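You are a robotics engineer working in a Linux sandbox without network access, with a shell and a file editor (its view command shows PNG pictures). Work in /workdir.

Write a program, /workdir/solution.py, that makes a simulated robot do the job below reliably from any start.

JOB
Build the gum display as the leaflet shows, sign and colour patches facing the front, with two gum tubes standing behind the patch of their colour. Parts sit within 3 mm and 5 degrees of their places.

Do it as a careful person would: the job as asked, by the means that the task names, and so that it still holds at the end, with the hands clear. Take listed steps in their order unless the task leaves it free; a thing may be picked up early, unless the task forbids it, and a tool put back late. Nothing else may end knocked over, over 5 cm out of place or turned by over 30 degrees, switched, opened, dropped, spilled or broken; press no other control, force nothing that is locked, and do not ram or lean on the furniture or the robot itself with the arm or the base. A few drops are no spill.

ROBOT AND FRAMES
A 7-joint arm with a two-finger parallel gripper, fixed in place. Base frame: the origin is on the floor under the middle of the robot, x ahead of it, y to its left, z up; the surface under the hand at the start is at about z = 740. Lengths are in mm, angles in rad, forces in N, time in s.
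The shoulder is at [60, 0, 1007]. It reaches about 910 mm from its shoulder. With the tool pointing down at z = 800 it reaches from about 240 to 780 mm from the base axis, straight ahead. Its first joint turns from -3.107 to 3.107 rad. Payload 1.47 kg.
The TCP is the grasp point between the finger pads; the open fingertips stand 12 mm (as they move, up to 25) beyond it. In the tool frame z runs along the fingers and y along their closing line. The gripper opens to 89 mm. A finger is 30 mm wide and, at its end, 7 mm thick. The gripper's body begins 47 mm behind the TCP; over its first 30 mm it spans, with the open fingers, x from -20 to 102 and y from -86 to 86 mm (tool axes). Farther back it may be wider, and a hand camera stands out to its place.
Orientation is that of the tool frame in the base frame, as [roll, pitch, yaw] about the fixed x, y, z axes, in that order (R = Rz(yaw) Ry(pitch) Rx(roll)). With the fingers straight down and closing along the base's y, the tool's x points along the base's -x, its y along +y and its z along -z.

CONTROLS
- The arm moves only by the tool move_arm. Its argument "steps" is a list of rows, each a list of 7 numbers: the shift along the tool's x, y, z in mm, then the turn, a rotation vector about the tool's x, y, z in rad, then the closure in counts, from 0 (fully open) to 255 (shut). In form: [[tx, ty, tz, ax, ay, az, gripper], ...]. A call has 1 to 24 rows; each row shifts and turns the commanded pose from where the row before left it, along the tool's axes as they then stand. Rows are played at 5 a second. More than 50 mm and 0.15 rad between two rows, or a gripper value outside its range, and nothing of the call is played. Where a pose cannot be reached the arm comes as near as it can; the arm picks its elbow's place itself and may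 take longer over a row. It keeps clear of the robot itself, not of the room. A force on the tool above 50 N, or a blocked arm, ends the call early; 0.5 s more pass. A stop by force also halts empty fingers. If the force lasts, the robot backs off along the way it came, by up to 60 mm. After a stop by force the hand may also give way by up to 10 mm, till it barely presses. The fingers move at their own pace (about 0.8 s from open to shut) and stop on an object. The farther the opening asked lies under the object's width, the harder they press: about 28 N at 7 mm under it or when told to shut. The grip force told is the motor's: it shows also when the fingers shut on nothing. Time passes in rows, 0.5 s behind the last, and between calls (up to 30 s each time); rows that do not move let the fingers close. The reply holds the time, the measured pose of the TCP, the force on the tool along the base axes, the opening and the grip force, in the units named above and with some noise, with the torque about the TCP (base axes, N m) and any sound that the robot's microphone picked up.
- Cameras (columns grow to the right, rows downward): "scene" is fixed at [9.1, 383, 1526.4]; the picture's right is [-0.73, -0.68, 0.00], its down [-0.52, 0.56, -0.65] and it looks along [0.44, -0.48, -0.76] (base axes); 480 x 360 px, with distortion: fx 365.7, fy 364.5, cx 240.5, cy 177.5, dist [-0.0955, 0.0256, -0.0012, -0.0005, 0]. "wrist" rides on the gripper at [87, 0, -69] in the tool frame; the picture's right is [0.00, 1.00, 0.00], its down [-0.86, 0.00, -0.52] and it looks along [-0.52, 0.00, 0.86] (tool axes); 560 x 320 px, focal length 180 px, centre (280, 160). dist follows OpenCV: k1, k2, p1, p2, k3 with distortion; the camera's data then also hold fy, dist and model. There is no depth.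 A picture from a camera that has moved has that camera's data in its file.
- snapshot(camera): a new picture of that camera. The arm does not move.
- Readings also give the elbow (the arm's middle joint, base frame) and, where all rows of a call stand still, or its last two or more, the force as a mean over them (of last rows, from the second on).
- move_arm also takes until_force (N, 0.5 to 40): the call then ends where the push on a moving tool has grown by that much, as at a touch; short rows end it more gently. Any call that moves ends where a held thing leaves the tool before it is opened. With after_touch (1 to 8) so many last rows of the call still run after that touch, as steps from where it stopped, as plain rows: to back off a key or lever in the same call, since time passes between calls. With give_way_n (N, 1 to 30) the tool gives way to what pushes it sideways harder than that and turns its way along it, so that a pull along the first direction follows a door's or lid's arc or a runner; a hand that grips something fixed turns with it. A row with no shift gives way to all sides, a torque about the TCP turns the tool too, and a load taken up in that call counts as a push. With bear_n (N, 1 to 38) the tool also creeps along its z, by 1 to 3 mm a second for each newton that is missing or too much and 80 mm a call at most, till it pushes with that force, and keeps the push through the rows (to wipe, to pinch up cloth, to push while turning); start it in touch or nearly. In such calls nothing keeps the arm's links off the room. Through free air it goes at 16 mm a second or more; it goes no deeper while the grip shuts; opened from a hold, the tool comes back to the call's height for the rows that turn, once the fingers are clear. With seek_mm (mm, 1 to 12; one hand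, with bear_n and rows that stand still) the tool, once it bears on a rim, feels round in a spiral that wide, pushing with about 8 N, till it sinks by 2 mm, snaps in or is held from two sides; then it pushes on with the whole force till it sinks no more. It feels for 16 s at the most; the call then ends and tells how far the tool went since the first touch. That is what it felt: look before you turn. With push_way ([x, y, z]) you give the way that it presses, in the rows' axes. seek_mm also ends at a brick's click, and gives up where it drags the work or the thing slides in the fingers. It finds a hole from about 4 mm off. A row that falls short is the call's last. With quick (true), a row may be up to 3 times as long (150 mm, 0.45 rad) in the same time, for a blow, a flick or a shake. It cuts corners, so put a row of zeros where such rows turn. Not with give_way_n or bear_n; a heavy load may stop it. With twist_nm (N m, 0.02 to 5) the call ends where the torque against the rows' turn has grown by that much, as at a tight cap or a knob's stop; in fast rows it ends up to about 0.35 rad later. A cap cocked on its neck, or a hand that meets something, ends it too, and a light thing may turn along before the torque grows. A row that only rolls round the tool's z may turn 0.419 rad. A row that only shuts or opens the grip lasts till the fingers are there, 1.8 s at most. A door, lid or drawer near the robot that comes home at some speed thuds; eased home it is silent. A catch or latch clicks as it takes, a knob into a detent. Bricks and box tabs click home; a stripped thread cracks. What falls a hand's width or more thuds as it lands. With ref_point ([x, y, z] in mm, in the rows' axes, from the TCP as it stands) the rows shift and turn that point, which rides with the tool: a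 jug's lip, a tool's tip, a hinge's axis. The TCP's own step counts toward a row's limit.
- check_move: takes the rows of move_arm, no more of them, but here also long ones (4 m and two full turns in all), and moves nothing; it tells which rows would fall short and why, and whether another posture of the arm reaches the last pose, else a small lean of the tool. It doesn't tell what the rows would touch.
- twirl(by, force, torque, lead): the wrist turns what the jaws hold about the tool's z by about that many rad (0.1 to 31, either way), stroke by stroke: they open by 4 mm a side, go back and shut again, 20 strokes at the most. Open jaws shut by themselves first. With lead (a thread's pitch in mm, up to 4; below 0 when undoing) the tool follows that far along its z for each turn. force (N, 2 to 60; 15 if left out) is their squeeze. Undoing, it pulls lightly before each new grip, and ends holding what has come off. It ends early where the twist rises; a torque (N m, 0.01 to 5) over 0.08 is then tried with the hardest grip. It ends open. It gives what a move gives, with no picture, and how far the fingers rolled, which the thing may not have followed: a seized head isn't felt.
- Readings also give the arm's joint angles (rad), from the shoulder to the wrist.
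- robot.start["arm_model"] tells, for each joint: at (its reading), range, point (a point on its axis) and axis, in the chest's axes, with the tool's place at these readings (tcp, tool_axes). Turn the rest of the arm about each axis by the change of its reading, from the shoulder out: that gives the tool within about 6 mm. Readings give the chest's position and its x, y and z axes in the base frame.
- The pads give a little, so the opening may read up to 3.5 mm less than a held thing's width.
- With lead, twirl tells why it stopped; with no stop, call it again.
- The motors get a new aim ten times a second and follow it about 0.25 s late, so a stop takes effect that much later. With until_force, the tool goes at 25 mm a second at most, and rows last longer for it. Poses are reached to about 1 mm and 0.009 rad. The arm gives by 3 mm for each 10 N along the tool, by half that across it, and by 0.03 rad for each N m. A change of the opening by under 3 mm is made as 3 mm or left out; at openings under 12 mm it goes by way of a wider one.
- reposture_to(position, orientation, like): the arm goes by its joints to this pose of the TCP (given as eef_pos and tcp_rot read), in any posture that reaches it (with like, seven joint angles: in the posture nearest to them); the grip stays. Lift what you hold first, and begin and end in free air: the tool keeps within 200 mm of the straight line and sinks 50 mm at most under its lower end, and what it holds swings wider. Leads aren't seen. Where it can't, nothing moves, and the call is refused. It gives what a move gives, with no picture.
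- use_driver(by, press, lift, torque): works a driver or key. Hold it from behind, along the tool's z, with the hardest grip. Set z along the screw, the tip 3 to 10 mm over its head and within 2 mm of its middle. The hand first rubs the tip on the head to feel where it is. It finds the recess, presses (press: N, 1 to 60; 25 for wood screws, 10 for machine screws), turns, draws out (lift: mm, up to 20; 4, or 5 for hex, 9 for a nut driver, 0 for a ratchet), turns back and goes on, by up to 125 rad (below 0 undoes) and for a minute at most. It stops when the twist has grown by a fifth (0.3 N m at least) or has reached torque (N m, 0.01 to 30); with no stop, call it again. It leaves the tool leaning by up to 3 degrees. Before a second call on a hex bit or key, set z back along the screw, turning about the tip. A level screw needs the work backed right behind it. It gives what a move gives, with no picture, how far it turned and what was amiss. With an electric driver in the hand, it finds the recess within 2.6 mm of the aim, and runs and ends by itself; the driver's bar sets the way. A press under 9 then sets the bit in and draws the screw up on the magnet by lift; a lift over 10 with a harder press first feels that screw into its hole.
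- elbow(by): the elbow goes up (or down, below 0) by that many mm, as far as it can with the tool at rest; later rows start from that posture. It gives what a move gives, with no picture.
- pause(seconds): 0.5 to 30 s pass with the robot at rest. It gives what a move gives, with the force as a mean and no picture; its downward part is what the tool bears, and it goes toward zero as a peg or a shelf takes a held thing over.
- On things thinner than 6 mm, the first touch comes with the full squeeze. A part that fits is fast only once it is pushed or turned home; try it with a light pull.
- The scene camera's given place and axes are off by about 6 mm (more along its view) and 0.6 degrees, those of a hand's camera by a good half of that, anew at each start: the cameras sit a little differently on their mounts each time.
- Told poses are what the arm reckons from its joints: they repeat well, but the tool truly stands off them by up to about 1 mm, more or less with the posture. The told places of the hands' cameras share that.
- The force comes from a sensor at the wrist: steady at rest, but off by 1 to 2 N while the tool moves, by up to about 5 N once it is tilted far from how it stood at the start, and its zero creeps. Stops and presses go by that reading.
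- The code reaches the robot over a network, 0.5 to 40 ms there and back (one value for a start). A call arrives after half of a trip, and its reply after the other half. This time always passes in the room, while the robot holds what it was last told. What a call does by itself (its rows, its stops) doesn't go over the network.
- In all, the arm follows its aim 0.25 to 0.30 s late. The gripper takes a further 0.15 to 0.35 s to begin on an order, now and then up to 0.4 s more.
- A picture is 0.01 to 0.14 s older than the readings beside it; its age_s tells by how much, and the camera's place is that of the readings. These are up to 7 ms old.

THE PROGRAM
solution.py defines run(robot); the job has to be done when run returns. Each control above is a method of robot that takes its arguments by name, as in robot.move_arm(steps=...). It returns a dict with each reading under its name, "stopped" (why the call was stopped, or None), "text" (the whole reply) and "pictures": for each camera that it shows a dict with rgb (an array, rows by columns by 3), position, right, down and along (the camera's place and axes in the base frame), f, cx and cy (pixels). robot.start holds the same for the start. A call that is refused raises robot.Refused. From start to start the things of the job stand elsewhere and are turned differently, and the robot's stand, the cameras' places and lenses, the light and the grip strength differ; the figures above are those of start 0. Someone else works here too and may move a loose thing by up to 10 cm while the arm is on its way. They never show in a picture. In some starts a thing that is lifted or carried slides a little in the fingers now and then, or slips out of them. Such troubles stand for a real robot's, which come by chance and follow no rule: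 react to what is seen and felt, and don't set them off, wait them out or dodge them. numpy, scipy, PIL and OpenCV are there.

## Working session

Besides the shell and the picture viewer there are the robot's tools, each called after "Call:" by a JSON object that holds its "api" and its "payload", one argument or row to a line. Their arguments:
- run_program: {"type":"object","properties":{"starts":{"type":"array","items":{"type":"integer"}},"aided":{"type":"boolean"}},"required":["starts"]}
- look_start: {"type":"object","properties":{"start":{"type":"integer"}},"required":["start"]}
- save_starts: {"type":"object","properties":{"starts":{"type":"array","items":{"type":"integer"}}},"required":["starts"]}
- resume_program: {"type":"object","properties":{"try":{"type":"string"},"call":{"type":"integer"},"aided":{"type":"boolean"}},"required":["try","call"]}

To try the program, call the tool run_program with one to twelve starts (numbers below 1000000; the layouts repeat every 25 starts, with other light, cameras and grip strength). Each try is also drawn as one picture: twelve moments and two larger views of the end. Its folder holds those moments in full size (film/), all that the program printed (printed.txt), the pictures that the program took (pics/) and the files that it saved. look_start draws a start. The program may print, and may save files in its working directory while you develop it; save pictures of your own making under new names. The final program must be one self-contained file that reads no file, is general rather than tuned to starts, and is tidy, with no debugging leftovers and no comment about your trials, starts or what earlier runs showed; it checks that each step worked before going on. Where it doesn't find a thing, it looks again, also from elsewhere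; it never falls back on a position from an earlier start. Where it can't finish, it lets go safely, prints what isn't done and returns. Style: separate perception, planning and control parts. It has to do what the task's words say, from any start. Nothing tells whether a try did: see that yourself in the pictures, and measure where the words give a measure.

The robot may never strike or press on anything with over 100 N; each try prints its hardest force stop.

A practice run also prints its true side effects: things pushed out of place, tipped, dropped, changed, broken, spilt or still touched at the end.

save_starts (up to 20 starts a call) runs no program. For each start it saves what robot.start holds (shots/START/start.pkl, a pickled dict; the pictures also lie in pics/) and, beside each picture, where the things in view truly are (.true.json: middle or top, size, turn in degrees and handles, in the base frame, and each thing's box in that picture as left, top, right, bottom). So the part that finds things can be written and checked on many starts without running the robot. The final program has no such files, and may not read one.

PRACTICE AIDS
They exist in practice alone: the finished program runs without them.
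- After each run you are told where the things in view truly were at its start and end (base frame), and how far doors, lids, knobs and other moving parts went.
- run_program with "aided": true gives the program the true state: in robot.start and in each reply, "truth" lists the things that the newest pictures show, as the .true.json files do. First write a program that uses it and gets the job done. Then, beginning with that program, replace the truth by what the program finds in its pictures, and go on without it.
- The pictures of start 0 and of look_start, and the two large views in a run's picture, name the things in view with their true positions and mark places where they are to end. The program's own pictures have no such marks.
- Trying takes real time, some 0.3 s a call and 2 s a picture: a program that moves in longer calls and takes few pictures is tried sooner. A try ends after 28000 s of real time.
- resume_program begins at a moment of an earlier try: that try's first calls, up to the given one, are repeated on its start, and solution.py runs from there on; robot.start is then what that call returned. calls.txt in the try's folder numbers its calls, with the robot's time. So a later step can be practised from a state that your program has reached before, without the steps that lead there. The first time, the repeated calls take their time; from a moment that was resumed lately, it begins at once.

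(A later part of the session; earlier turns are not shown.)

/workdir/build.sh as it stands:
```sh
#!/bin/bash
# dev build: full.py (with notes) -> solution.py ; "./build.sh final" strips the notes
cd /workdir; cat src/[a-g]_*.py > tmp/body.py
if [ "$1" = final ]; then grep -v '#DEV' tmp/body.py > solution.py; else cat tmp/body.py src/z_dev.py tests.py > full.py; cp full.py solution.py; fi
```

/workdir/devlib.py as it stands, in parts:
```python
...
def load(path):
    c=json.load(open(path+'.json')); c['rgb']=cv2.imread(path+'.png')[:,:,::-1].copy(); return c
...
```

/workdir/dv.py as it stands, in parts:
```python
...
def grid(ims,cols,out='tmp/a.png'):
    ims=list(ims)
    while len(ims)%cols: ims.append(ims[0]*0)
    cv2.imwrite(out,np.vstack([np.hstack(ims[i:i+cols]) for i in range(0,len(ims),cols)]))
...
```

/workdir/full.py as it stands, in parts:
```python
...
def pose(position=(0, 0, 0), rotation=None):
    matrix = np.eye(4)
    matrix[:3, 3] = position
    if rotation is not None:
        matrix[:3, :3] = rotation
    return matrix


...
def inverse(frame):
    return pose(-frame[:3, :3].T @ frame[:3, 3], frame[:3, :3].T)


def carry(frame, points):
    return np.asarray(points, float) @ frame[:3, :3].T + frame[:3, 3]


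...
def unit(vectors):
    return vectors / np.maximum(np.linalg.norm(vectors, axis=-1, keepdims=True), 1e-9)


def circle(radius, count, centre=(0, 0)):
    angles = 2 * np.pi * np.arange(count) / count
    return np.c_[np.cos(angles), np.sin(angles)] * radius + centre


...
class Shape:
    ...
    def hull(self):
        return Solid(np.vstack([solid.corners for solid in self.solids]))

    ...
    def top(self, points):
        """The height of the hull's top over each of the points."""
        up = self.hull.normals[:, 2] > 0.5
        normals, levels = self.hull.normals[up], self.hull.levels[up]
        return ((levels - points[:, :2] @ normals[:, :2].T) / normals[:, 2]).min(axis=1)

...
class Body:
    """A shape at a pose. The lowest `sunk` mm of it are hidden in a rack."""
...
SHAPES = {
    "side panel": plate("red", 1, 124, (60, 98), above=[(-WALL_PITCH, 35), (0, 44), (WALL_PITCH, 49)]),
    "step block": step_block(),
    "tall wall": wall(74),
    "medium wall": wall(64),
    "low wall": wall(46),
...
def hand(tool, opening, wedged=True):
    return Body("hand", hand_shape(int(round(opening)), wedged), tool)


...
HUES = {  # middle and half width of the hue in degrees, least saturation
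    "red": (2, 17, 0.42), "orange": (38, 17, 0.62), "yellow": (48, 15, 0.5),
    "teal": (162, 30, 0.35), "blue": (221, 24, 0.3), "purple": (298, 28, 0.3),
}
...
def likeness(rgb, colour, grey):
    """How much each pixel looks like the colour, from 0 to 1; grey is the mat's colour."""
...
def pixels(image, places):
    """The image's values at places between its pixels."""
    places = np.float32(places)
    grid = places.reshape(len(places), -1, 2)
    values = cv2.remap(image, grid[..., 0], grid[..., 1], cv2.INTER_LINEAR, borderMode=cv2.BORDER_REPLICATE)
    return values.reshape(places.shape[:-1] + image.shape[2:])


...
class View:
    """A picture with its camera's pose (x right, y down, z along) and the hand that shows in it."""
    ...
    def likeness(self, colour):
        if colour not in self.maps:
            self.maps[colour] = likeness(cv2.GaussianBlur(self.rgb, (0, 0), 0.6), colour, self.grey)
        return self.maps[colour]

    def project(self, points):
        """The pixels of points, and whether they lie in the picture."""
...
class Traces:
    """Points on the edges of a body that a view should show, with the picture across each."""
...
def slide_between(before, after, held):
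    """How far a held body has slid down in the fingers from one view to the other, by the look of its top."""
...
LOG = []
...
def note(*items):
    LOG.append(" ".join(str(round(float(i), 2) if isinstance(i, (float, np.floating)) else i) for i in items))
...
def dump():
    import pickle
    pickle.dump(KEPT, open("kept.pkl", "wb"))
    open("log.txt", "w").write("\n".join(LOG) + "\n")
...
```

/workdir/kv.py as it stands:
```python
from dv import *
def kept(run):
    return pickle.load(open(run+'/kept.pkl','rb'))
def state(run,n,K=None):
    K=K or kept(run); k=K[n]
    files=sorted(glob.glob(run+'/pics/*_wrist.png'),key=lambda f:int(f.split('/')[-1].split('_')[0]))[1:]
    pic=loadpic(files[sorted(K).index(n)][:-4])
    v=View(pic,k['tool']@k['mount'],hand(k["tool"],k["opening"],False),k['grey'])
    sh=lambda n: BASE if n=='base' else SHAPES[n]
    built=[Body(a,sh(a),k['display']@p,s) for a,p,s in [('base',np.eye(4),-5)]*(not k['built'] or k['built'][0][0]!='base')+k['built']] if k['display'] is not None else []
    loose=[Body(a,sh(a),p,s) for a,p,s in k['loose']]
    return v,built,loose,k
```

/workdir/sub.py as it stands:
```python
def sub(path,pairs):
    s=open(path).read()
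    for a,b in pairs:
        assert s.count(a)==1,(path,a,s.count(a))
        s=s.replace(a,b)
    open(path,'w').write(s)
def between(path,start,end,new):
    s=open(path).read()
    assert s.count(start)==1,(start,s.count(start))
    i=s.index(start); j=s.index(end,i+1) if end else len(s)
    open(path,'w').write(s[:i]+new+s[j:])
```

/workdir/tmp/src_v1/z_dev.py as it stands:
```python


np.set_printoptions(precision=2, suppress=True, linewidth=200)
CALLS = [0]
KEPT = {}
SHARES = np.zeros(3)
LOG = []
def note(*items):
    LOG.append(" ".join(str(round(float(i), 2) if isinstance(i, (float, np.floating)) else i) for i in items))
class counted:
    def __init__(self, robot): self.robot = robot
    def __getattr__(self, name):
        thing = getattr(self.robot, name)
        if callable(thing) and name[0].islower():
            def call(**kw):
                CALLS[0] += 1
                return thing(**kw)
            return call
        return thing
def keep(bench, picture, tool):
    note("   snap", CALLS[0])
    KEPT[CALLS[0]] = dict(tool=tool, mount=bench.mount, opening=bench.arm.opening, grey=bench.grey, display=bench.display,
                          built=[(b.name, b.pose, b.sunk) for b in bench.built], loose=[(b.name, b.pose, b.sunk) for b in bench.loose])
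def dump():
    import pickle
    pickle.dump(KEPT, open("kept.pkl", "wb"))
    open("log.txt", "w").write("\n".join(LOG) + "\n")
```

```bash
cd /workdir && for r in runs/030_* runs/028_*; do echo "## $r"; awk '/===== step block/{exit} /===== side panel/{p=1} p' $r/log.txt | grep -E "=====|gap|PROBE|line up|at grasp|held|see side|display|grasp " | cut -c1-150 | head -32; done 2>&1 | head -190
```

```text
## runs/030_start18
===== side panel [  0. -95. -14.] call 64
grasp 66 [ 5.    0.   73.15] width 5.0 from [-0.  0. -1.] to [-0. -0. -1.] [0. 0. 1.] [15. 15.]
   see side panel [-0.35 -0.47  0.01 -0.8   0.1  -0.37] 0.74 64 65 [0.5  0.5  0.97]
   at grasp [ 0.37  0.5   0.63 -3.7  -1.52  2.01]
   held [ 0.49 -0.1   0.01 -3.89 -0.13  2.59] 0.82 71
   display [-0.16  0.33  0.  ] 0.43 0.9 319
   held [-0.01 -0.14  0.01 -1.19 -0.1   2.07] 0.79 72
   gap 11.79 [-0.6, -0.2, -1.3] [ -0.57   0.01 -11.79   1.48  -2.7   -0.72]
   PROBE 0.9 11.89 [ -0.64   0.08 -11.88   1.48  -2.7   -0.72]
   PROBE -0.9 13.39 [  0.63   0.23 -13.39   1.48  -2.7   -0.72]
   PROBE 1.8 0.79 [-1.47  0.3  -0.78  1.48 -0.7  -0.71]
   display [-0.07  0.19  0.  ] 0.06 0.98 253
===== side panel [  0.  95. -14.] call 92
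grasp 94 [ 5.    0.   73.15] width 5.0 from [-0.  0. -1.] to [ 0.  0. -1.] [0. 0. 1.] [15. 15.]
   see side panel [-1.81 -1.16  0.01 -0.03  0.1   0.74] 0.71 55 59 [0.5  0.5  0.92]
   at grasp [ 0.69  0.65 -0.85 -2.5  -2.63  0.29]
   held [ 0.2  -0.03  0.02 -3.41 -0.27  3.39] 0.82 70
   display [ 1.11 -0.67  0.  ] 0.07 0.88 291
   held [ 0.02 -0.05  0.02  0.41 -0.22  0.99] 0.8 74
   line up 0.81
   gap 11.92 [-1.4, 0.2, -1.4] [ -0.43   0.09 -11.92   2.41  -3.87  -0.29]
   PROBE 0.9 14.82 [  0.28   0.8  -14.82  -2.59   0.13  -0.28]
   PROBE -0.9 13.82 [  1.55   0.66 -13.82  -2.59   0.13  -0.28]
   PROBE 1.8 13.82 [ -1.14   0.52 -13.82  -2.59   0.13  -0.28]
   PROBE -1.8 13.42 [  1.76   0.16 -13.42  -2.59   0.13  -0.28]
   PROBE 2.7 -0.18 [-1.42 -0.23  0.18 -0.59  5.13 -0.26]
   display [-0.5 -0.2  0. ] -1.33 0.85 264
## runs/030_start19
===== side panel [  0. -95. -14.] call 61
grasp 63 [ 5.    0.   73.15] width 5.0 from [-0.  0. -1.] to [ 0. -0. -1.] [-0.  0.  1.] [15. 15.]
   see side panel [ 0.13  0.11  0.   -0.19  0.29  0.28] 0.73 67 69 [0.5  0.5  0.96]
   at grasp [-0.62  0.97  0.19 -0.95 -1.87  1.98]
   held [ 0.04  0.3  -0.   -2.64 -0.01  1.08] 0.7 74
   display [0.56 0.33 0.  ] -0.2 0.91 316
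   held [0.05 0.   0.01 1.55 0.13 0.71] 0.61 63
   line up 0.57
   gap 11.48 [0.1, -0.1, -0.4] [ -0.17   0.25 -11.48  -5.5   -1.03   1.82]
   PROBE 0.9 0.78 [-0.29  0.38 -0.78 -6.5  -0.02 -0.17]
   display [-0.35 -0.29  0.  ] 0.14 0.94 255
===== side panel [  0.  95. -14.] call 89
grasp 100 [-2.28  0.   72.05] width 5.0 from [ 0.21  0.21 -0.96] to [ 0.21  0.21 -0.96] [0. 0. 1.] [15. 15.]
   see side panel [-0.35  0.44  0.01 -0.27 -0.09 -3.06] 0.68 52 60 [0.5  0.5  0.85]
   at grasp [ 0.76  0.24 -0.01  1.75 -0.3  -2.84]
   held [-0.18  0.13  0.01 -0.2  -0.01 -1.27] 0.74 59
   display [ 0.17 -0.32  0.  ] -0.24 0.72 287
   held [-0.    0.04  0.   -1.12 -0.22 -0.18] 0.56 47
   line up 0.75
   gap 0.27 [-0.2, -0.2, 0.7] [ 0.6  -0.18 -0.1   1.16  4.08 -4.4 ]
   display [-1.41 -0.23  0.  ] 6.28 0.87 271
## runs/030_start3
===== side panel [  0. -95. -14.] call 61
grasp 63 [ 5.    0.   73.15] width 5.0 from [ 0.  0. -1.] to [-0. -0. -1.] [0. 0. 1.] [15. 15.]
   see side panel [-0.7   0.58  0.01 -0.47  0.32 -7.98] 0.88 59 61 [0.8  0.96 0.95]
   at grasp [ 0.29  0.86  0.8  -1.17 -0.31  0.96]
   held [ 0.91  0.04  0.02 -2.73  0.04 -5.72] 0.8 64
   display [ 0.73 -0.14  0.  ] 1.01 0.9 317
   held [ 0.01 -0.15  0.01  0.56 -0.03 -2.58] 0.77 66
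   gap 12.79 [-0.6, -0.4, -0.1] [  0.07   0.23 -12.79   0.58   0.33   0.28]
   PROBE 0.9 12.49 [ -0.13   0.13 -12.49   0.58  -0.67   0.28]
   PROBE -0.9 12.39 [  1.57   0.23 -12.39   0.58  -0.67   0.28]
   PROBE 1.8 10.89 [ -1.73   0.32 -10.89   0.58  -0.67   0.28]
   PROBE -1.8 10.79 [  3.27   0.44 -10.79   0.57   9.33   2.3 ]
   PROBE 2.7 9.69 [-2.33  0.62 -9.69  3.77 -1.67  2.28]
   PROBE -2.7 9.79 [ 4.27  0.54 -9.79  1.57 10.33  2.3 ]
   PROBE 3.6 9.79 [-3.03  0.32 -9.79 -1.41 -1.68  2.28]
   PROBE -3.6 10.29 [  4.97   0.24 -10.29  -3.41  -1.68   2.28]
   PROBE 0.0 9.99 [ 0.67  0.33 -9.99 -1.42  0.32  2.28]
   SEEK gap 8.89 [-4.2, -8.6, 7.2] [ -1.52  -2.48  -8.89 -24.42   1.3    2.3 ]
   display [-0.5   3.35  0.  ] -3.26 0.83 302
   held [ 0.   -0.32 -0.01  3.26  0.06 -4.35] 0.37 44
   gap 3.92 [-0.6, 0.5, 0.8] [ 0.46 -0.02 -3.92 -0.13  5.43  0.79]
   display [0.28 0.4  0.  ] 0.55 0.96 249
grasp 133 [-0.    0.   73.62] width 5.0 from [ 0.12  0.   -0.99] to [ 0.  0. -1.] [-0. -0.  1.] 
   see side panel [-0.23 -0.13  0.01 -0.17 -0.14 -1.36] 0.95 61 61 [0.91 0.98 0.98]
   at grasp [ 1.12  0.08  0.23  2.47  4.78 -2.42]
   held [ 0.44  0.2  -0.    1.18  0.04 -4.37] 0.8 71
   line up 0.74
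   gap 1.48 [-0.3, 0.4, 1.1] [ 1.15 -0.53 -1.48 -2.13 -5.35 -2.86]
grasp 171 [ 5.    0.   73.15] width 5.0 from [ 0.  0. -1.] to [ 0.  0. -1.] [0. 0. 1.] [15. 15.]
   see side panel [-1.12 -0.33  0.02  0.39  0.95  6.31] 0.88 59 60 [0.8  0.98 0.97]
   at grasp [-0.4  -0.44 -0.36  3.22 -2.03 10.22]
   held [ 0.69  0.29  0.01  4.15  0.05 -5.12] 0.79 69
## runs/030_start7
===== side panel [  0. -95. -14.] call 61
grasp 63 [ 5.    0.   73.15] width 5.0 from [-0. -0. -1.] to [ 0. -0. -1.] [-0.  0.  1.] [15. 15.]
   see side panel [-0.99 -0.42  0.01 -1.03  0.21  3.43] 0.73 76 78 [0.5  0.89 0.96]
   at grasp [ 0.73  0.07 -0.71  1.13  3.16 -1.37]
   held [-0.16  0.41  0.02 -2.08 -0.31  0.23] 0.82 78
   display [ 0.99 -0.22 -0.  ] 0.85 0.86 302
   held [-0.01 -0.18  0.01  1.8  -0.06 -3.01] 0.69 66
   gap 11.89 [-0.4, -0.5, 0.1] [ -0.75  -0.01 -11.89  -3.31  -1.53  -3.38]
   PROBE 0.9 11.69 [ -0.96   0.06 -11.69  -3.31  -1.53  -3.38]
   PROBE -0.9 13.59 [  1.09   0.13 -13.6   -3.31   0.47  -3.38]
   PROBE 1.8 0.49 [-1.38 -0.08 -0.49 -3.31 -1.53 -3.38]
   display [-0.4   0.19  0.  ] 0.18 0.93 259
===== side panel [  0.  95. -14.] call 89
grasp 91 [ 5.    0.   73.15] width 5.0 from [ 0.  0. -1.] to [ 0.  0. -1.] [0. 0. 1.] [15. 15.]
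   see side panel [-0.6   0.99  0.01 -0.31  0.04 -1.06] 0.72 90 95 [0.5  0.9  0.94]
   at grasp [ 1.01 -0.02 -0.15 -3.55 -1.04 -1.24]
   held [ 0.94  0.17  0.02 -2.57  0.05 -1.75] 0.72 66
   display [-0.86 -0.52  0.  ] 1.82 0.87 288
   held [ 0.   -0.2   0.01  2.64 -0.02 -5.35] 0.64 58
   gap 10.8 [-1.2, -0.6, 0.3] [  0.31  -0.56 -10.8   -1.66   4.05   1.95]
   PROBE 0.9 -0.9 [-0.45 -0.77  0.9  -3.65  1.04  4.95]
   display [-0.34  0.05  0.  ] -2.52 0.82 259
## runs/028_start16
===== side panel [  0. -95. -14.] call 60
grasp 62 [ 5.    0.   73.15] width 5.0 from [-0.  0. -1.] to [-0. -0. -1.] [0. 0. 1.] [15. 15.]
   see side panel [ 0.15 -0.36  0.01 -0.6   0.66 -3.79] 0.7 67 74 [0.5  0.94 0.89]
   at grasp [-0.08 -0.23  0.21  0.79  2.83  1.04]
   held [-0.26 -0.05  0.    4.5  -0.02  3.12] 0.61 62
   display [0.69 0.33 0.  ] -1.72 0.89 309
   held [ 0.06  0.05  0.02 -0.75  0.24 -4.79] 0.64 56
   line up 0.52
   gap 0.4 [0.0, 0.0, 0.7] [-0.29  0.55 -0.41  2.82  0.42  2.91]
   display [-0.59 -0.24  0.  ] 2.33 0.9 236
===== side panel [  0.  95. -14.] call 85
grasp 87 [ 5.    0.   73.15] width 5.0 from [-0.  0. -1.] to [ 0.  0. -1.] [0. 0. 1.] [15. 15.]
   see side panel [-0.3   0.15  0.   -0.61  0.02 -6.65] 0.88 85 88 [0.8  0.96 0.96]
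   at grasp [ 0.2  -0.57  0.74  0.1   1.81 -3.35]
   held [-1.46 -0.44 -0.    4.16 -0.11 -5.17] 0.58 51
   display [ 0.55 -0.61  0.  ] -0.55 0.87 285
   held [-0.01  0.86 -0.01 -3.35 -0.09  2.85] 0.46 41
   line up 0.54
   gap 10.91 [-0.5, 0.0, 0.2] [  0.02   0.36 -10.91   4.8    0.96  -2.65]
   PROBE 0.9 0.01 [ 0.    0.27 -0.01  4.8  -0.04 -2.64]
   display [-0.9   0.04  0.  ] 0.09 0.78 229
## runs/028_start23
===== side panel [  0. -95. -14.] call 62
grasp 64 [ 5.    0.   73.15] width 5.0 from [ 0.  0. -1.] to [ 0. -0. -1.] [-0.  0.  1.] [15. 15.]
   see side panel [ 0.21  0.17  0.01 -0.54  0.47  3.63] 0.71 55 59 [0.5  0.5  0.92]
   at grasp [0.29 0.16 0.05 5.59 2.19 1.62]
   held [-0.09 -0.13 -0.01  1.05 -0.05  2.37] 0.69 73
   display [0.45 0.69 0.  ] 1.18 0.95 327
   held [0.03 0.12 0.01 0.58 0.08 5.25] 0.67 59
   gap 11.34 [0.3, -0.7, -0.4] [ -0.53   0.6  -11.34   1.95   1.87  -1.9 ]
   PROBE 0.9 0.84 [-0.44  0.4  -0.84 -0.05 -0.13 -1.89]
   display [-0.14 -0.33  0.  ] -0.2 0.95 247
===== side panel [  0.  95. -14.] call 85
grasp 87 [ 5.    0.   73.15] width 5.0 from [-0. -0. -1.] to [ 0.  0. -1.] [0. 0. 1.] [15. 15.]
   see side panel [-0.34  0.62  0.   -0.26  0.25  2.34] 0.7 58 64 [0.5  0.5  0.89]
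   at grasp [ 0.28  0.27  0.01  3.24 -2.23 -2.94]
   held [ 0.24 -0.15 -0.01  2.78  0.03  3.56] 0.72 69
   display [ 0.51 -0.55  0.  ] 0.01 0.89 291
   held [-0.    0.17 -0.04  1.22 -0.67  1.26] 0.55 53
   gap 0.79 [-0.1, -0.8, 0.9] [-0.22 -0.48 -0.79 -0.4   0.59  0.73]
   display [-0.89 -0.09  0.  ] 0.52 0.82 248
## runs/028_start3
===== side panel [  0. -95. -14.] call 63
grasp 65 [ 5.    0.   73.15] width 5.0 from [ 0. -0. -1.] to [-0. -0. -1.] [0. 0. 1.] [15. 15.]
   see side panel [-0.55  0.84  0.01 -0.5   0.64 -5.45] 0.82 55 58 [0.7  0.96 0.93]
   at grasp [-0.73 -0.4  -0.96 -2.58 -1.83  2.47]
   held [ 0.38  0.12  0.    1.2   0.11 -5.25] 0.73 65
   display [ 1.04 -0.06  0.  ] 2.43 0.9 306
   held [ 0.    0.14  0.   -0.39  0.1  -0.27] 0.75 59
   gap 11.3 [-0.9, 0.0, 0.3] [ -1.02  -0.02 -11.3   -1.22   2.02   0.36]
   PROBE 0.9 10.7 [ -1.61  -0.32 -10.7   -2.4    2.02   2.36]
   PROBE -0.9 11.1 [  0.88   0.18 -11.1   -1.41   9.02   0.36]
   PROBE 1.8 9.1 [-2.61  0.08 -9.1   2.78  0.03  2.36]
   PROBE -1.8 9.9 [ 1.49  0.08 -9.9   2.78  2.02  0.36]
   PROBE 2.7 7.9 [-2.21  0.08 -7.9   2.78  9.02 -0.66]
   SEEK gap 5.1 [-5.7, -6.5, 10.0] [  1.2   -2.22  -5.1   -5.49  -7.95 -13.65]
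   display [-0.14  0.17  0.  ] -2.84 0.96 251
grasp 122 [-0.    0.   73.62] width 5.0 from [ 0.12  0.   -0.99] to [ 0. -0. -1.] [-0.  0.  1.] 
   see side panel [-0.14  0.19  0.01  0.12  0.12 -1.58] 0.95 63 63 [0.91 0.98 0.98]
   at grasp [ 0.77 -0.17 -0.05 -0.65  0.14 -2.98]
   held [ 0.05  0.16  0.02  2.42 -0.09 -4.89] 0.84 75
   line up 0.75
   gap 1.35 [0.2, 0.7, 0.5] [ 0.36 -0.31 -1.35  5.11 -0.74 -6.52]
grasp 158 [ 5.    0.   73.15] width 5.0 from [-0.  0. -1.] to [ 0.  0. -1.] [0. 0. 1.] [15. 15.]
   see side panel [ 0.49 -0.12  0.01  0.54  0.64  4.25] 0.94 59 59 [0.9  0.98 0.98]
   at grasp [ 0.56  0.29  0.01 -2.13  2.64  2.62]
   held [-0.15  0.16 -0.01 -0.66  0.07 -5.21] 0.8 65
   display [0.45 0.21 0.  ] 0.49 0.83 303
   held [-0.01 -0.28 -0.02 -0.05  0.01 -2.9 ] 0.82 66
   line up 0.62
   gap 2.09 [-0.7, 0.1, 1.1] [ 0.07  0.26 -2.09 -0.86 -0.57 -4.39]
   display [-0.46 -0.14  0.  ] 0.43 0.98 251
===== side panel [  0.  95. -14.] call 181
grasp 183 [ 5.    0.   73.15] width 5.0 from [ 0.  0. -1.] to [ 0.  0. -1.] [0. 0. 1.] [15. 15.]
## runs/028_start4
===== side panel [  0. -95. -14.] call 62
grasp 64 [ 5.    0.   73.15] width 5.0 from [-0. -0. -1.] to [-0. -0. -1.] [0. 0. 1.] [15. 15.]
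   see side panel [-0.2   0.58  0.01 -0.51  0.35  0.82] 0.7 57 63 [0.5  0.5  0.89]
   at grasp [-0.06 -0.19 -0.2   1.19  1.53 -0.61]
   held [ 0.32  0.04 -0.    1.87 -0.01  0.74] 0.7 71
   display [0.59 0.66 0.  ] -1.7 0.93 324
   held [ 0.    0.06  0.   -0.68 -0.03  0.9 ] 0.64 66
   gap 0.93 [0.5, 0.2, 0.9] [-0.52  0.3  -0.93 -2.78  0.43 -3.95]
```

```bash
cd /workdir && cat t_pa.py; cat t_pb.py
```

```text
from kv import *
import sys,re
for r in sys.argv[1:]:
    K=kept(r); o=[]
    for n in sorted(K):
        k=K[n]
        if k['held'] and k['held'][0]=='side panel' and k['truth']:
            D=k['display']; est=carry(k['tool']@k['held'][1],SHAPES['side panel'].middle)
            T=[x for x in k['truth'] if x['name']=='side panel']; t=min(T,key=lambda x:np.linalg.norm(np.array(x['centre'])-est))
            print(r[5:],n,'true-est',(np.array(t['centre'])-est)@D[:3,:3],'tilt',t['tilt'],'est tilt',np.degrees(offset(D,k['tool']@k['held'][1])[3:]), 'in display',carry(inverse(D),t['centre']))
    k=K[sorted(K)[-1]]; print('   final', [carry(inverse(K[sorted(K)[20]]['display']),x['centre']) for x in k['truth'] if x['name']=='side panel'])
from kv import *
import sys,re
name=sys.argv[1]; S=SHAPES[name]; R=[]
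for r in sys.argv[2:]:
    K=kept(r); N=sorted(K)
    if not K[N[5]]['truth']: continue
    L=open(r+'/log.txt').read().split('===== ')[1:]
    for sec in L:
        if not sec.startswith(name) or 'SLID' in sec or 'DROP' in sec or 'SETBACK' in sec: continue
        place=np.array([float(x) for x in re.findall(r'-?\d+\.?\d*',sec.split('call')[0])])
        sn=[int(x) for x in re.findall(r'snap (\d+)',sec)]
        if any(float(x)>1.4 for x in re.findall(r'slide (\S+)',sec)): continue
        hv=[n for n in sn if K[n]['held']]
        if not hv: continue
        k=K[hv[0]]; after=K[sn[-1]]; D=after['display']
        est=carry(k['tool']@k['held'][1],S.middle)
        near=lambda k,p:np.array(min([x['centre'] for x in k['truth'] if x['name']==name] or [[0,0,0]],key=lambda c:np.linalg.norm(np.array(c)-p)))
        d1=(near(k,est)-est)@D[:3,:3]; g=carry(D,place+S.middle); d2=(near(after,g)-g)@D[:3,:3]
        pk=K[sn[0]]; g0=[carry(p,S.middle) for a,p,_ in K[sn[0]]['loose'] if a==name]; g0=min(g0,key=lambda c:np.linalg.norm(c-pk['tool'][:3,3])); d0=(near(pk,g0)-g0)@D[:3,:3]
        see=re.search(r'see '+name+r' \[\s*(\S+)',sec).group(1); held=re.findall(r'held \[\s*(\S+)',sec); disp=re.search(r'display \[\s*(\S+)',sec).group(1)
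        pr=re.findall(r'PROBE (\S+)',sec); yaw=np.degrees(wrapped(tool_yaw(k['tool'])-heading(D)))
        print(r[5:],place[:2],'yaw%4.0f'%yaw,'rack',d0[:2].round(1),'held',d1.round(1),'disp',d2.round(1),'diff %.1f'%(d1-d2)[0],'see',see,'h',held,'d',disp,pr[-1:])
        if np.abs(d1).max()<5 and np.abs(d2).max()<5: R.append(np.r_[d0,d1,d2,d1-d2])
print(np.mean(R,0),'\n',np.std(R,0))
```

```bash
cd /workdir && for r in runs/02[0-9]_* runs/030_*; do [ -f $r/log.txt ] && awk -v r=$r '/=====/{s=$2" "$3} /PROBE/{p[s]++} /SEEK/{k[s]++} END{for(i in p) print "PROBE",i; for(i in k) print "SEEK",i}' $r/log.txt; done | sort | uniq -c; awk '/===== header sign/{c++} c==1{print} /===== teal/{exit}' runs/030_start19/log.txt | cut -c1-220
```

```text
      8 PROBE side panel
      1 SEEK header sign
      9 SEEK lane divider
      3 SEEK medium wall
     12 SEEK side panel
      1 SEEK tall wall
===== header sign [76.  0. 91.] call 531
   snap 535
sign green [0.79] [0.89]
grasp 551 [ 0.   48.66 62.22] width 3.0 from [ 0.11 -0.11 -0.99] to [ 0.11 -0.11 -0.99] [0. 0. 1.] [ 8.4 15. ]
   snap 554
   see header sign [-0.05 -0.37  0.    0.06  0.12 -2.87] 0.74 104 105 [0.5  0.5  0.98]
   at grasp [ 0.86 -0.06 -1.06 -3.45  6.69  2.59]
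   closed 2.9 24.7 [-0.7, -0.3, 0.5]
   snap 558
   held [-0.01  0.25  0.    0.51  0.   -1.59] 0.65 76
   snap 563
   slide 0.0 0.49 0.0
   display [-0.46  1.57  0.  ] -5.27 0.81 438
   held [ 0.09 -0.12  0.02 -0.07  0.12 -0.73] 0.73 79
   line up 0.72
   stopped: 571 stopped in row 12: touch [611.1 407.6 945.6] [-1.3, -0.1, 1.5] 2.9
   gap 20.23 [-1.3, -0.1, 1.5] [ -3.72  -0.45 -19.9   -7.33 -12.58   4.64]
   snap 572
   slide 0.25 0.36 0.04
   SEEK gap 15.03 [-1.9, -0.4, 8.1] [ -0.32   5.64 -15.14  -1.   -21.57   6.64]
move error [-1.02  0.06 -5.99 -3.67  7.57  3.21]
   snap 579
   slide 0.75 0.33 0.19
   display [ 0.05 -0.49  0.  ] 0.48 0.89 467
   held [-0.01  0.14 -0.   -0.93 -0.01  1.33] 0.6 79
   line up 0.56
   stopped: 587 stopped in row 21: touch [610.5 408.5 927.7] [-2.2, 0.3, 2.4] 2.9
   gap 2.33 [-2.2, 0.3, 2.4] [ 0.4  -0.12 -2.41 -5.55  8.44 -3.2 ]
   opened 13.0 12.7 [ 0.6   0.86  0.18  0.9  -0.29  1.39 -1.59]
move error [-1.2   1.1  -1.46  3.59  2.    0.38]
   snap 596
   display [-0.06  0.26  0.  ] 0.65 0.85 459
   placed [-0.09 -0.43 -0.02  0.22 -0.86 -0.27] 0.93 62 [0.95 0.91 0.95]
===== teal gum tube [24.   71.25 28.  ] call 596
```

```bash
cd /workdir && cat dv.py; cat > t_sl5.py <<'E'
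from kv import *
import sys
def cases(runs):
    for r in runs:
        K=kept(r); N=sorted(K)
        for i,n in enumerate(N[1:],1):
            k=K[n]
            if k['held'] and not K[N[i-1]]['held'] and k['truth']:
                g=N[i-1]; name=k['held'][0]; S=SHAPES[name]
                held=Body(name,S,k['held'][1])
                if not (K[g]['tool']@held.pose)[2,2]>.999: continue
                def dz(kk):
                    est=carry(kk['tool']@held.pose,S.middle); T=[np.array(x['centre']) for x in kk['truth'] if x['name']==name]
                    return min([est-t for t in T],key=np.linalg.norm) if T else None
                a,b=dz(K[g]),dz(k)
                if b is None or np.linalg.norm(b[:2])>10: continue
                yield r,g,n,held,(b[2]-a[2] if a is not None and np.linalg.norm(a)<6 else b[2]),K
if __name__=='__main__':
    for r,g,n,held,true,K in cases(sys.argv[1:]):
        est=slide_between(state(r,g,K)[0],state(r,n,K)[0],held)
        if abs(est-true)>1.5 or true>1.5: print(r[5:],g,n,held.name,'true %.1f est %.1f'%(true,est),LOG[-1], '<<<<' if abs(est-true)>2 else '')
E
export OMP_NUM_THREADS=1 OPENBLAS_NUM_THREADS=1; ./build.sh; python t_sl5.py runs/030_* runs/028_*
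```

```text
import json,glob,pickle,time
from full import *
np.set_printoptions(precision=2,suppress=True,linewidth=170)
def loadpic(path):
    c=json.load(open(path+'.json')); c['rgb']=cv2.imread(path+'.png')[:,:,::-1].copy(); return c
def draw(view,bodies,scenery=[],s=2,reach=1.5,flip=True):
    im=cv2.resize(np.uint8(255*(view.rgb[:,:,::-1]/255)**.8),None,fx=s,fy=s,interpolation=cv2.INTER_CUBIC)
    for t in trace_all([view],bodies,scenery,reach):
        m,ok=t.peaks(reach)
        for p,a,o,c in zip(t.places,m,ok,t.crowded):
            col=(255,0,255) if c else (0,255,0) if o and abs(a)<.7 else (0,255,255) if o else (255,255,0)
            cv2.circle(im,tuple(np.int32(((p+.5)*s-.5)*16)),12,col,-1,cv2.LINE_AA,4)
    return im[::-1,::-1].copy() if flip else im
def grid(ims,cols,out='tmp/a.png'):
    ims=list(ims)
    while len(ims)%cols: ims.append(ims[0]*0)
    cv2.imwrite(out,np.vstack([np.hstack(ims[i:i+cols]) for i in range(0,len(ims),cols)]))
def load_survey(d):
    L,display,mount,S=pickle.load(open(d+'/survey.pkl','rb'))
    V=[View(dict(rgb=rgb,f=f,cx=280,cy=160),pl,hand(t,88.8)) for rgb,f,pl,t in L]
    ring=carry(display,[(x,y,-20) for x in (-95,-85,110,120) for y in range(-100,101,10)])
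    g=np.median(np.vstack([pixels(v.rgb,p[i]) for v in V[:6] for p,i in [v.project(ring)] if i.any()]),axis=0)
    for v in V: v.grey=g
    return V,display,mount,g
030_start18 473 479 teal gum tube true -3.5 est 13.5    slide 13.5 0.15 0.76 <<<<
030_start18 503 509 orange gum tube true -0.5 est 9.5    slide 9.5 0.37 0.53 <<<<
030_start19 107 114 side panel true 4.8 est 5.0    slide 5.0 0.6 0.36 
030_start19 216 221 low wall true 2.9 est 2.0    slide 2.0 0.77 1.05 
030_start19 429 436 lane divider true -1.8 est 2.2    slide 2.25 0.28 0.05 <<<<
030_start19 635 641 orange gum tube true 0.5 est 19.2    slide 19.25 0.25 0.87 <<<<
030_start19 749 755 teal gum tube true -0.4 est 1.5    slide 1.5 0.83 0.31 
030_start3 177 182 side panel true 5.5 est 7.0    slide 7.0 0.29 0.35 
030_start3 511 516 lane divider true 23.4 est 24.0    slide 24.0 0.51 1.88 
030_start3 640 646 orange gum tube true 0.6 est 13.5    slide 13.5 0.28 0.64 <<<<
030_start3 752 758 orange gum tube true 2.6 est 3.0    slide 3.0 0.79 0.97 
030_start7 97 103 side panel true 6.4 est 8.2    slide 8.25 0.42 0.48 
030_start7 416 422 orange gum tube true 0.8 est 18.0    slide 18.0 0.11 0.42 <<<<
028_start23 93 99 side panel true 2.9 est 2.8    slide 2.75 0.51 0.52 
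028_start23 220 225 lane divider true 3.0 est 0.0    slide 0.0 0.56 0.0 <<<<
028_start3 71 76 side panel true 11.6 est 12.8    slide 12.75 0.67 1.21 
028_start3 463 469 header sign true 0.2 est 2.8    slide 2.75 0.18 0.02 <<<<
028_start4 93 99 side panel true 3.4 est 3.2    slide 3.25 0.52 0.62 
```

```bash
cd /workdir && export OMP_NUM_THREADS=1 OPENBLAS_NUM_THREADS=1; cat > t_sl6.py <<'E'
from kv import *
import sys
ims=[]
for a in sys.argv[1:]:
    r,*ns=a.split(','); r='runs/'+r; K=kept(r)
    held=K[int(ns[-1])]['held']
    for n in ns:
        v,b,l,k=state(r,int(n),K); z=4
        im=np.uint8(255*(v.rgb[:,:,::-1]/255)**.7); im=cv2.resize(im,None,fx=z,fy=z,interpolation=cv2.INTER_CUBIC)
        body=Body(held[0],SHAPES[held[0]],k['tool']@held[1])
        for p in Traces(v,body,[],2,spacing=6).places: cv2.circle(im,tuple(np.int32(np.round((p+.5)*z-.5))),1,(255,255,0),-1)
        im=im[100*z:250*z,225*z:335*z].copy(); cv2.putText(im,n,(10,30),0,.8,(0,255,255),2); ims.append(im)
grid(ims,4)
E
python t_sl6.py 030_start18,473,479 030_start18,503,509 030_start19,635,641 030_start7,416,422
```

```text
(no output)
```

View /workdir/tmp/a.png

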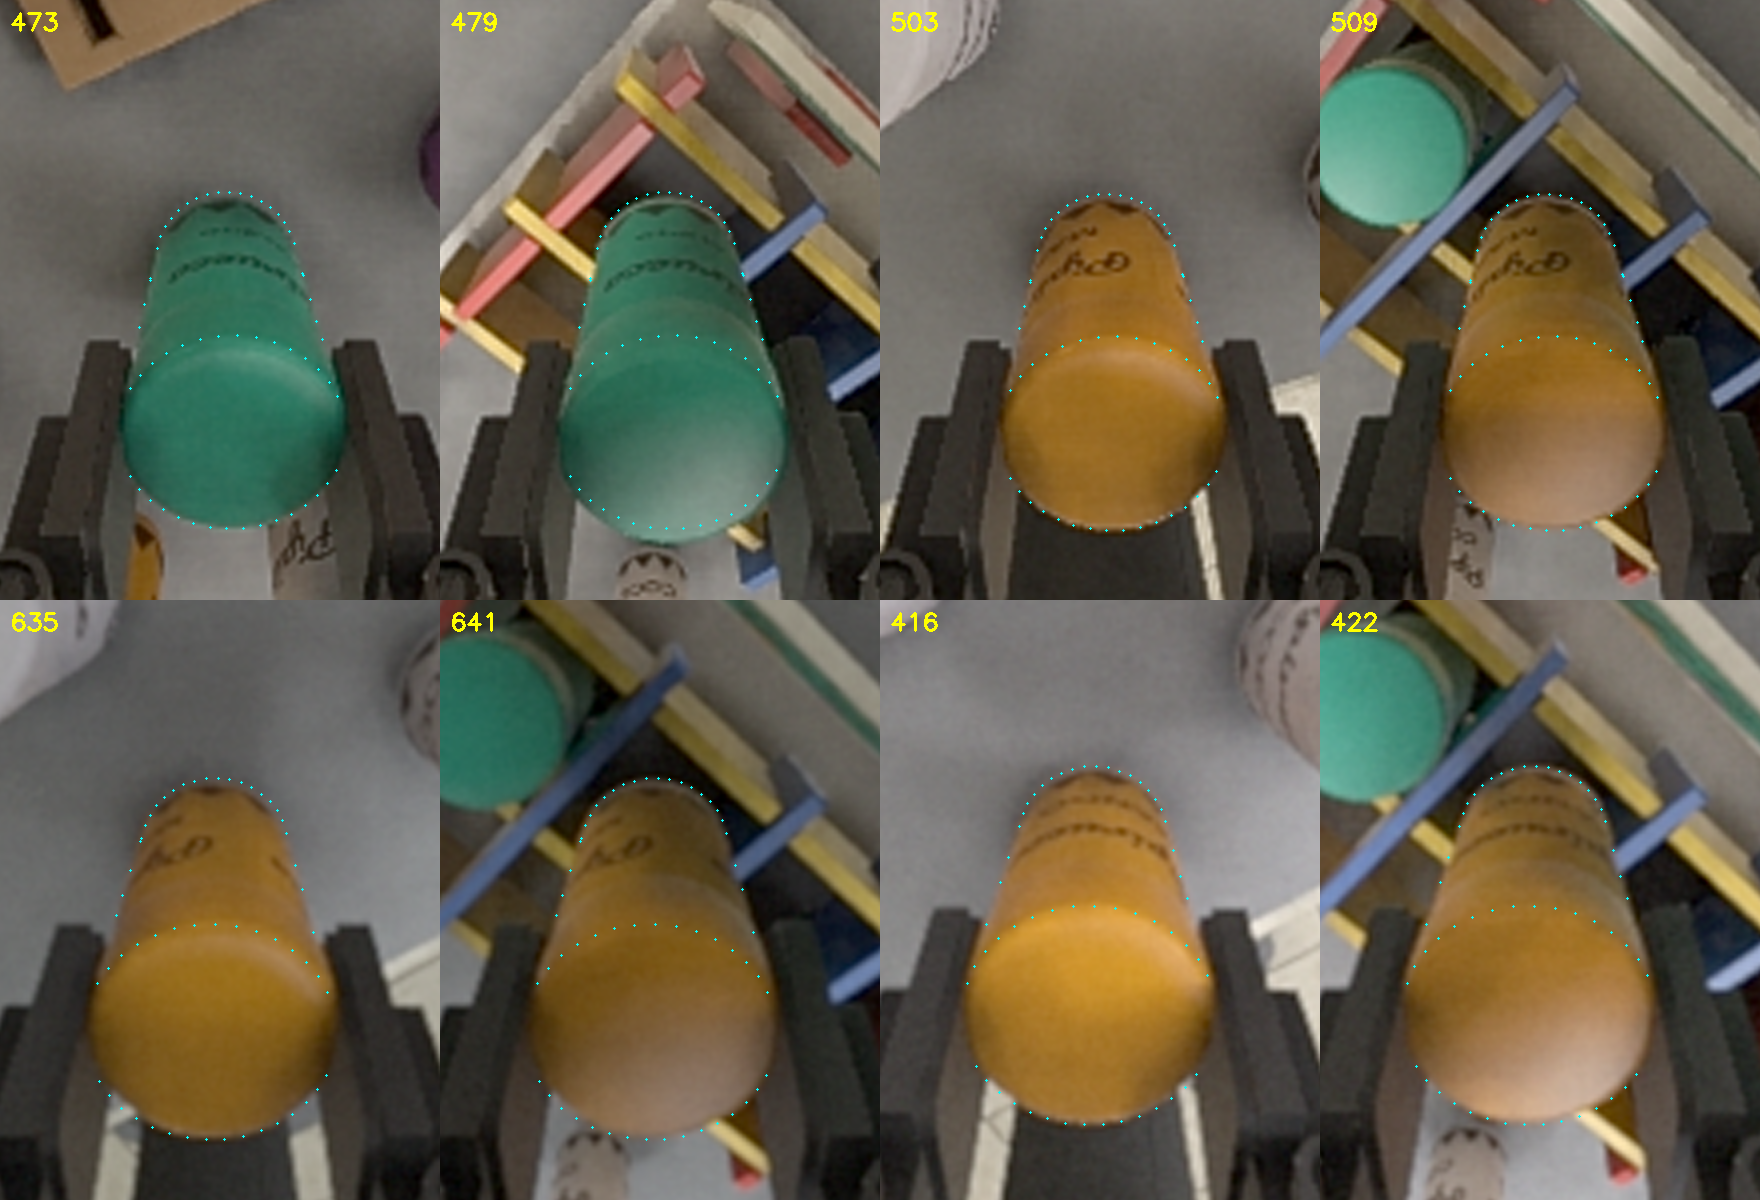

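```bash
cd /workdir && export OMP_NUM_THREADS=1 OPENBLAS_NUM_THREADS=1; awk '/===== teal/{c++} c==1{print} /===== orange/{exit}' runs/030_start18/log.txt | cut -c1-200 | head -24; cat > t_sl7.py <<'E'
from t_sl5 import *
import os
C=[]
for r in sorted(glob.glob('runs/0[123]*')):
    try:
        for r,g,n,held,true,K in cases([r]):
            a,b=state(r,g,K)[0],state(r,n,K)[0]
            C.append((r,g,n,held.name,held.pose,true,[(np.uint8(v.rgb),v.place,v.hand.pose,v.grey,v.focal,v.centre,K[n]['opening']) for v in (a,b)]))
    except Exception as e: print(r,repr(e)[:60])
pickle.dump(C,open('tmp/slides.pkl','wb')); print(len(C), sum(c[5]>2 for c in C), sum(c[5]>2 and 'tube' in c[3] for c in C), sum('tube' in c[3] for c in C))
E
python t_sl7.py | tail -30
```

```text
===== teal gum tube [24.   71.25 28.  ] call 464
grasp 466 [-7.2  -6.71 79.88] width 34.6 from [ 0.19  0.07 -0.98] to [ 0.01  0.2  -0.98] [0. 0. 1.] [ 9.69 11.92]
   snap 469
   see teal gum tube [ 0.23  0.37 -0.01  0.33  0.01  0.  ] 0.82 38 43 [0.76 0.84 0.87]
   see orange gum tube [ 0.19  0.08 -0.01  0.55  0.09  0.  ] 0.91 59 63 [0.9  0.94 0.92]
   see purple gum tube [-0.02  0.18 -0.01  0.89 -0.05  0.  ] 0.84 63 69 [0.96 0.78 0.9 ]
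   see white gum tube [-0.13 -0.44  0.    0.03 -0.01  0.  ] 0.8 26 29 [0.73 0.89 0.87]
   see teal gum tube [ 0.14 -0.13 -0.01  0.69 -0.5  -0.  ] 0.96 53 53 [0.97 0.94 0.98]
   see orange gum tube [-0.36 -0.3   0.    0.31 -0.12  0.  ] 0.78 20 25 [0.78 0.81 0.78]
   see purple gum tube [ 0.1  -0.13 -0.02  0.58  0.16  0.  ] 0.9 45 49 [0.93 0.89 0.9 ]
   see white gum tube [-0.48 -0.16  0.    0.46 -0.03  0.  ] 0.93 53 55 [0.94 0.91 0.95]
   at grasp [ 0.15  0.06 -0.81 -2.03 -1.42  2.64]
   closed 34.8 28.3 [-0.8, 0.7, -0.1]
   snap 473
   held [-0.06 -0.18 -0.01 -0.62  1.25  0.06] 0.84 38
   snap 479
   slide 13.5 0.15 0.76
   snap 482
   slide 10.75 0.09 0.82
   snap 485
   slide 4.0 0.3 0.86
   display [0.31 0.66 0.  ] 2.59 0.92 452
   held [ 0.    0.2   0.   -0.2  -0.68  0.01] 0.24 26
   stopped: 489 stopped in row 10: touch [419.6 446.5 876.6] [-0.5, 1.0, -0.4] 34.8
runs/012_start19 FileNotFoundError(2, 'No such file or directory')
runs/012_start4 FileNotFoundError(2, 'No such file or directory')
runs/013_start0 KeyError('held')
runs/014_start0 KeyError('held')
runs/014_start19 KeyError('held')
runs/015_start0 KeyError('held')
runs/015_start19 KeyError('held')
runs/016_start0 FileNotFoundError(2, 'No such file or directory')
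runs/017_start19 KeyError('held')
runs/017_start2 KeyError('held')
runs/017_start3 KeyError('held')
runs/017_start5 KeyError('held')
runs/018_start3 FileNotFoundError(2, 'No such file or directory')
runs/019_start3 FileNotFoundError(2, 'No such file or directory')
runs/020_start5 FileNotFoundError(2, 'No such file or directory')
runs/021_start5 FileNotFoundError(2, 'No such file or directory')
runs/022_start19 KeyError('held')
runs/022_start3 KeyError('held')
runs/023_start1 KeyError('held')
runs/023_start16 KeyError('held')
runs/023_start19 KeyError('held')
runs/023_start4 KeyError('held')
runs/024_start10 KeyError('held')
runs/024_start16 KeyError('held')
runs/024_start23 KeyError('held')
runs/024_start4 KeyError('held')
runs/024_start9 KeyError('held')
runs/029_start23 FileNotFoundError(2, 'No such file or directory')
runs/032_start19 FileNotFoundError(2, 'No such file or directory')
153 10 1 33
```

```bash
cd /workdir && export OMP_NUM_THREADS=1 OPENBLAS_NUM_THREADS=1; cat > t_x.py <<'E'
from kv import *
K=kept('runs/030_start18'); held=K[479]['held']
for n in (469,473,479,482,485):
    k=K[n]; T=[x for x in k['truth'] if x['name']==held[0]]; t=min(T,key=lambda x:np.linalg.norm(np.array(x['centre'])-k['tool'][:3,3]))
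    print(n,k['tool'][:3,3],k['tool'][:3,2],t['centre'],t['tilt'],carry(inverse(k['tool']),t['centre']),carry(held[1],[0,0,38]))
E
python t_x.py; sed -n 469,492p runs/030_start18/calls.txt | tr '\n' ';'; awk '/===== teal/{c++} c==1{print} /===== orange/{exit}' runs/030_start18/log.txt | cut -c1-200 | tail -n +24
```

```text
469 [454.3 179.9 884.6] [ 0.18  0.07 -0.98] [464.0, 184.0, 787.0] 0 [-8.97 -0.43 97.75] [ 1.22 -0.16 43.92]
473 [455.  180.2 830. ] [ 0.18  0.07 -0.98] [464.0, 184.0, 787.0] 0 [ 1.07 -0.32 44.08] [ 1.22 -0.16 43.92]
479 [420.  446.1 939.5] [ 0.01  0.19 -0.98] [420.0, 456.0, 900.0] 0 [ 2.09 -0.43 40.67] [ 1.22 -0.16 43.92]
482 [419.9 446.3 953.2] [ 0.01  0.19 -0.98] [420.0, 456.0, 914.0] 0 [ 1.96 -0.32 40.33] [ 1.22 -0.16 43.92]
485 [420.  446.3 949.9] [ 0.01  0.19 -0.98] [420.0, 456.0, 910.0] 0 [ 1.82 -0.42 41.02] [ 1.22 -0.16 43.92]
469 703.3 s snapshot;470 706.7 s move_arm;471 707.7 s move_arm;472 709.2 s move_arm;473 709.2 s snapshot;474 711.1 s move_arm;475 716.6 s move_arm;476 717.6 s move_arm;477 719.3 s move_arm;478 720.2 s move_arm;479 720.2 s snapshot;480 721.6 s move_arm;481 722.5 s move_arm;482 722.5 s snapshot;483 723.3 s move_arm;484 724.3 s move_arm;485 724.3 s snapshot;486 726.6 s move_arm;487 727.5 s move_arm;488 732.8 s move_arm;489 735.6 s move_arm;490 737.4 s move_arm;491 738.7 s move_arm;492 739.8 s move_arm;   stopped: 489 stopped in row 10: touch [419.6 446.5 876.6] [-0.5, 1.0, -0.4] 34.8
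   gap -7.12 [-0.5, 1.0, -0.4] [-1.05  0.46  7.05 -1.61 -4.01  4.31]
   opened 38.6 38.8 [ 0.75  0.34  0.12  1.92  0.12  0.73 -0.76]
   snap 495
   display [0.04 0.22 0.  ] 0.98 0.93 624
   placed [ 1.29  0.05  0.03  0.56  0.02 -0.  ] 0.74 33 [0.62 0.94 0.85]
===== orange gum tube [24.   23.75 28.  ] call 495
```

```bash
cd /workdir && export OMP_NUM_THREADS=1 OPENBLAS_NUM_THREADS=1; python - <<'E'
from sub import *
between('src/c_find.py','def slide_between',None,'''def slide_between(before, after, held):
    """How far a held body has slid down in the fingers from one view to the other, by the look of its top."""
    shape, across = held.shape, unit(held.pose[1, :3] * (1, 1, 0))
    if shape.period:
        across = across.round()
    along = np.cross(Z, across)
    ticks = np.arange(-1, 1, 0.005) * ((shape.hull.corners @ along).max() + 6)
    sides = np.linspace(-1, 1, 11) * min((shape.hull.corners @ across).max() + 1.5, 6)
    grid = ticks[:, None, None] * along + sides[:, None] * across
    grid[..., 2] = shape.top(grid.reshape(-1, 3)).reshape(grid.shape[:2])
    slides = np.r_[0, np.arange(-5, 30, 0.25)]
    places, shown = before.project(carry(before.hand.pose @ held.pose, grid) - slides[:, None, None, None] * Z)
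    shown = (shown & shown[0]).all(axis=2)

    def features(view, spots):
        tones = pixels(view.tones, spots)[..., 3:8, :].mean(axis=-2)
        step = ticks[1] - ticks[0]
        slope = np.linalg.norm(gaussian_filter1d(tones, 0.6 / step, axis=1, order=1), axis=-1) / step
        slope = slope / (slope + 8)
        return shown * (slope - gaussian_filter1d(slope, 4 / step, axis=1)), pixels(view.likeness(shape.colour), spots)

    (old, old_colour), (new, new_colour) = features(before, places[:1]), features(after, places)
    match = (old * new).sum(axis=1) / np.sqrt((old ** 2).sum(axis=1) * (new ** 2).sum(axis=1) + 1e-6)
    change = (shown * ((new_colour - old_colour) ** 2).mean(axis=2)).sum(axis=1) / (shown.sum(axis=1) + 1)
    matt = shape.colour in HUES and held.kind != "tube"  # glare can wash out the colour of a tube's lid
    merit = match - 5 * change * matt - 0.003 * np.abs(slides) - 0.1 * (slides < -1)
    note("   slide", slides[merit.argmax()], match[merit.argmax()], merit.max() - merit[0])  #DEV
    return slides[merit.argmax()]
''')
E
./build.sh; cat > t_sl8.py <<'E'
from kv import *
C=pickle.load(open('tmp/slides.pkl','rb'))
for r,g,n,name,p,true,vs in C:
    V=[View(dict(rgb=rgb,f=f[0],cx=c[0]+.5,cy=c[1]+.5),pl,hand(t,o,False),grey) for rgb,pl,t,grey,f,c,o in vs]
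    est=slide_between(*V,Body(name,SHAPES[name],p))
    if abs(est)>1.4 or abs(true)>2: print(r[5:],g,n,name,'true %.1f est %.1f'%(true,est),LOG[-1], '<<<<' if abs(est-true)>2 else '')
E
python t_sl8.py
```

```text
025_start6 442 447 orange gum tube true -2.4 est -2.2    slide -2.25 0.71 0.36 
028_start23 93 99 side panel true 2.9 est 2.8    slide 2.75 0.51 0.52 
028_start23 220 225 lane divider true 3.0 est -0.8    slide -0.75 0.6 0.04 <<<<
028_start3 71 76 side panel true 11.6 est 12.8    slide 12.75 0.67 1.21 
028_start3 463 469 header sign true 0.2 est 2.8    slide 2.75 0.18 0.02 <<<<
028_start3 641 647 teal gum tube true 0.6 est 2.2    slide 2.25 0.51 0.11 
028_start4 93 99 side panel true 3.4 est 3.2    slide 3.25 0.52 0.62 
030_start18 473 479 teal gum tube true -3.5 est -3.2    slide -3.25 0.39 0.74 
030_start19 107 114 side panel true 4.8 est 5.0    slide 5.0 0.6 0.36 
030_start19 216 221 low wall true 2.9 est 2.0    slide 2.0 0.77 1.05 
030_start19 429 436 lane divider true -1.8 est 2.2    slide 2.25 0.28 0.05 <<<<
030_start19 635 641 orange gum tube true 0.5 est -5.0    slide -5.0 0.38 0.12 <<<<
030_start3 177 182 side panel true 5.5 est 7.0    slide 7.0 0.29 0.35 
030_start3 511 516 lane divider true 23.4 est 24.0    slide 24.0 0.51 1.88 
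030_start3 725 731 teal gum tube true 0.2 est 4.2    slide 4.25 0.43 0.18 <<<<
030_start3 752 758 orange gum tube true 2.6 est 2.8    slide 2.75 0.79 0.76 
030_start7 97 103 side panel true 6.4 est 8.2    slide 8.25 0.42 0.48 
030_start7 258 263 lane divider true 0.3 est -3.0    slide -3.0 0.41 0.19 <<<<
```

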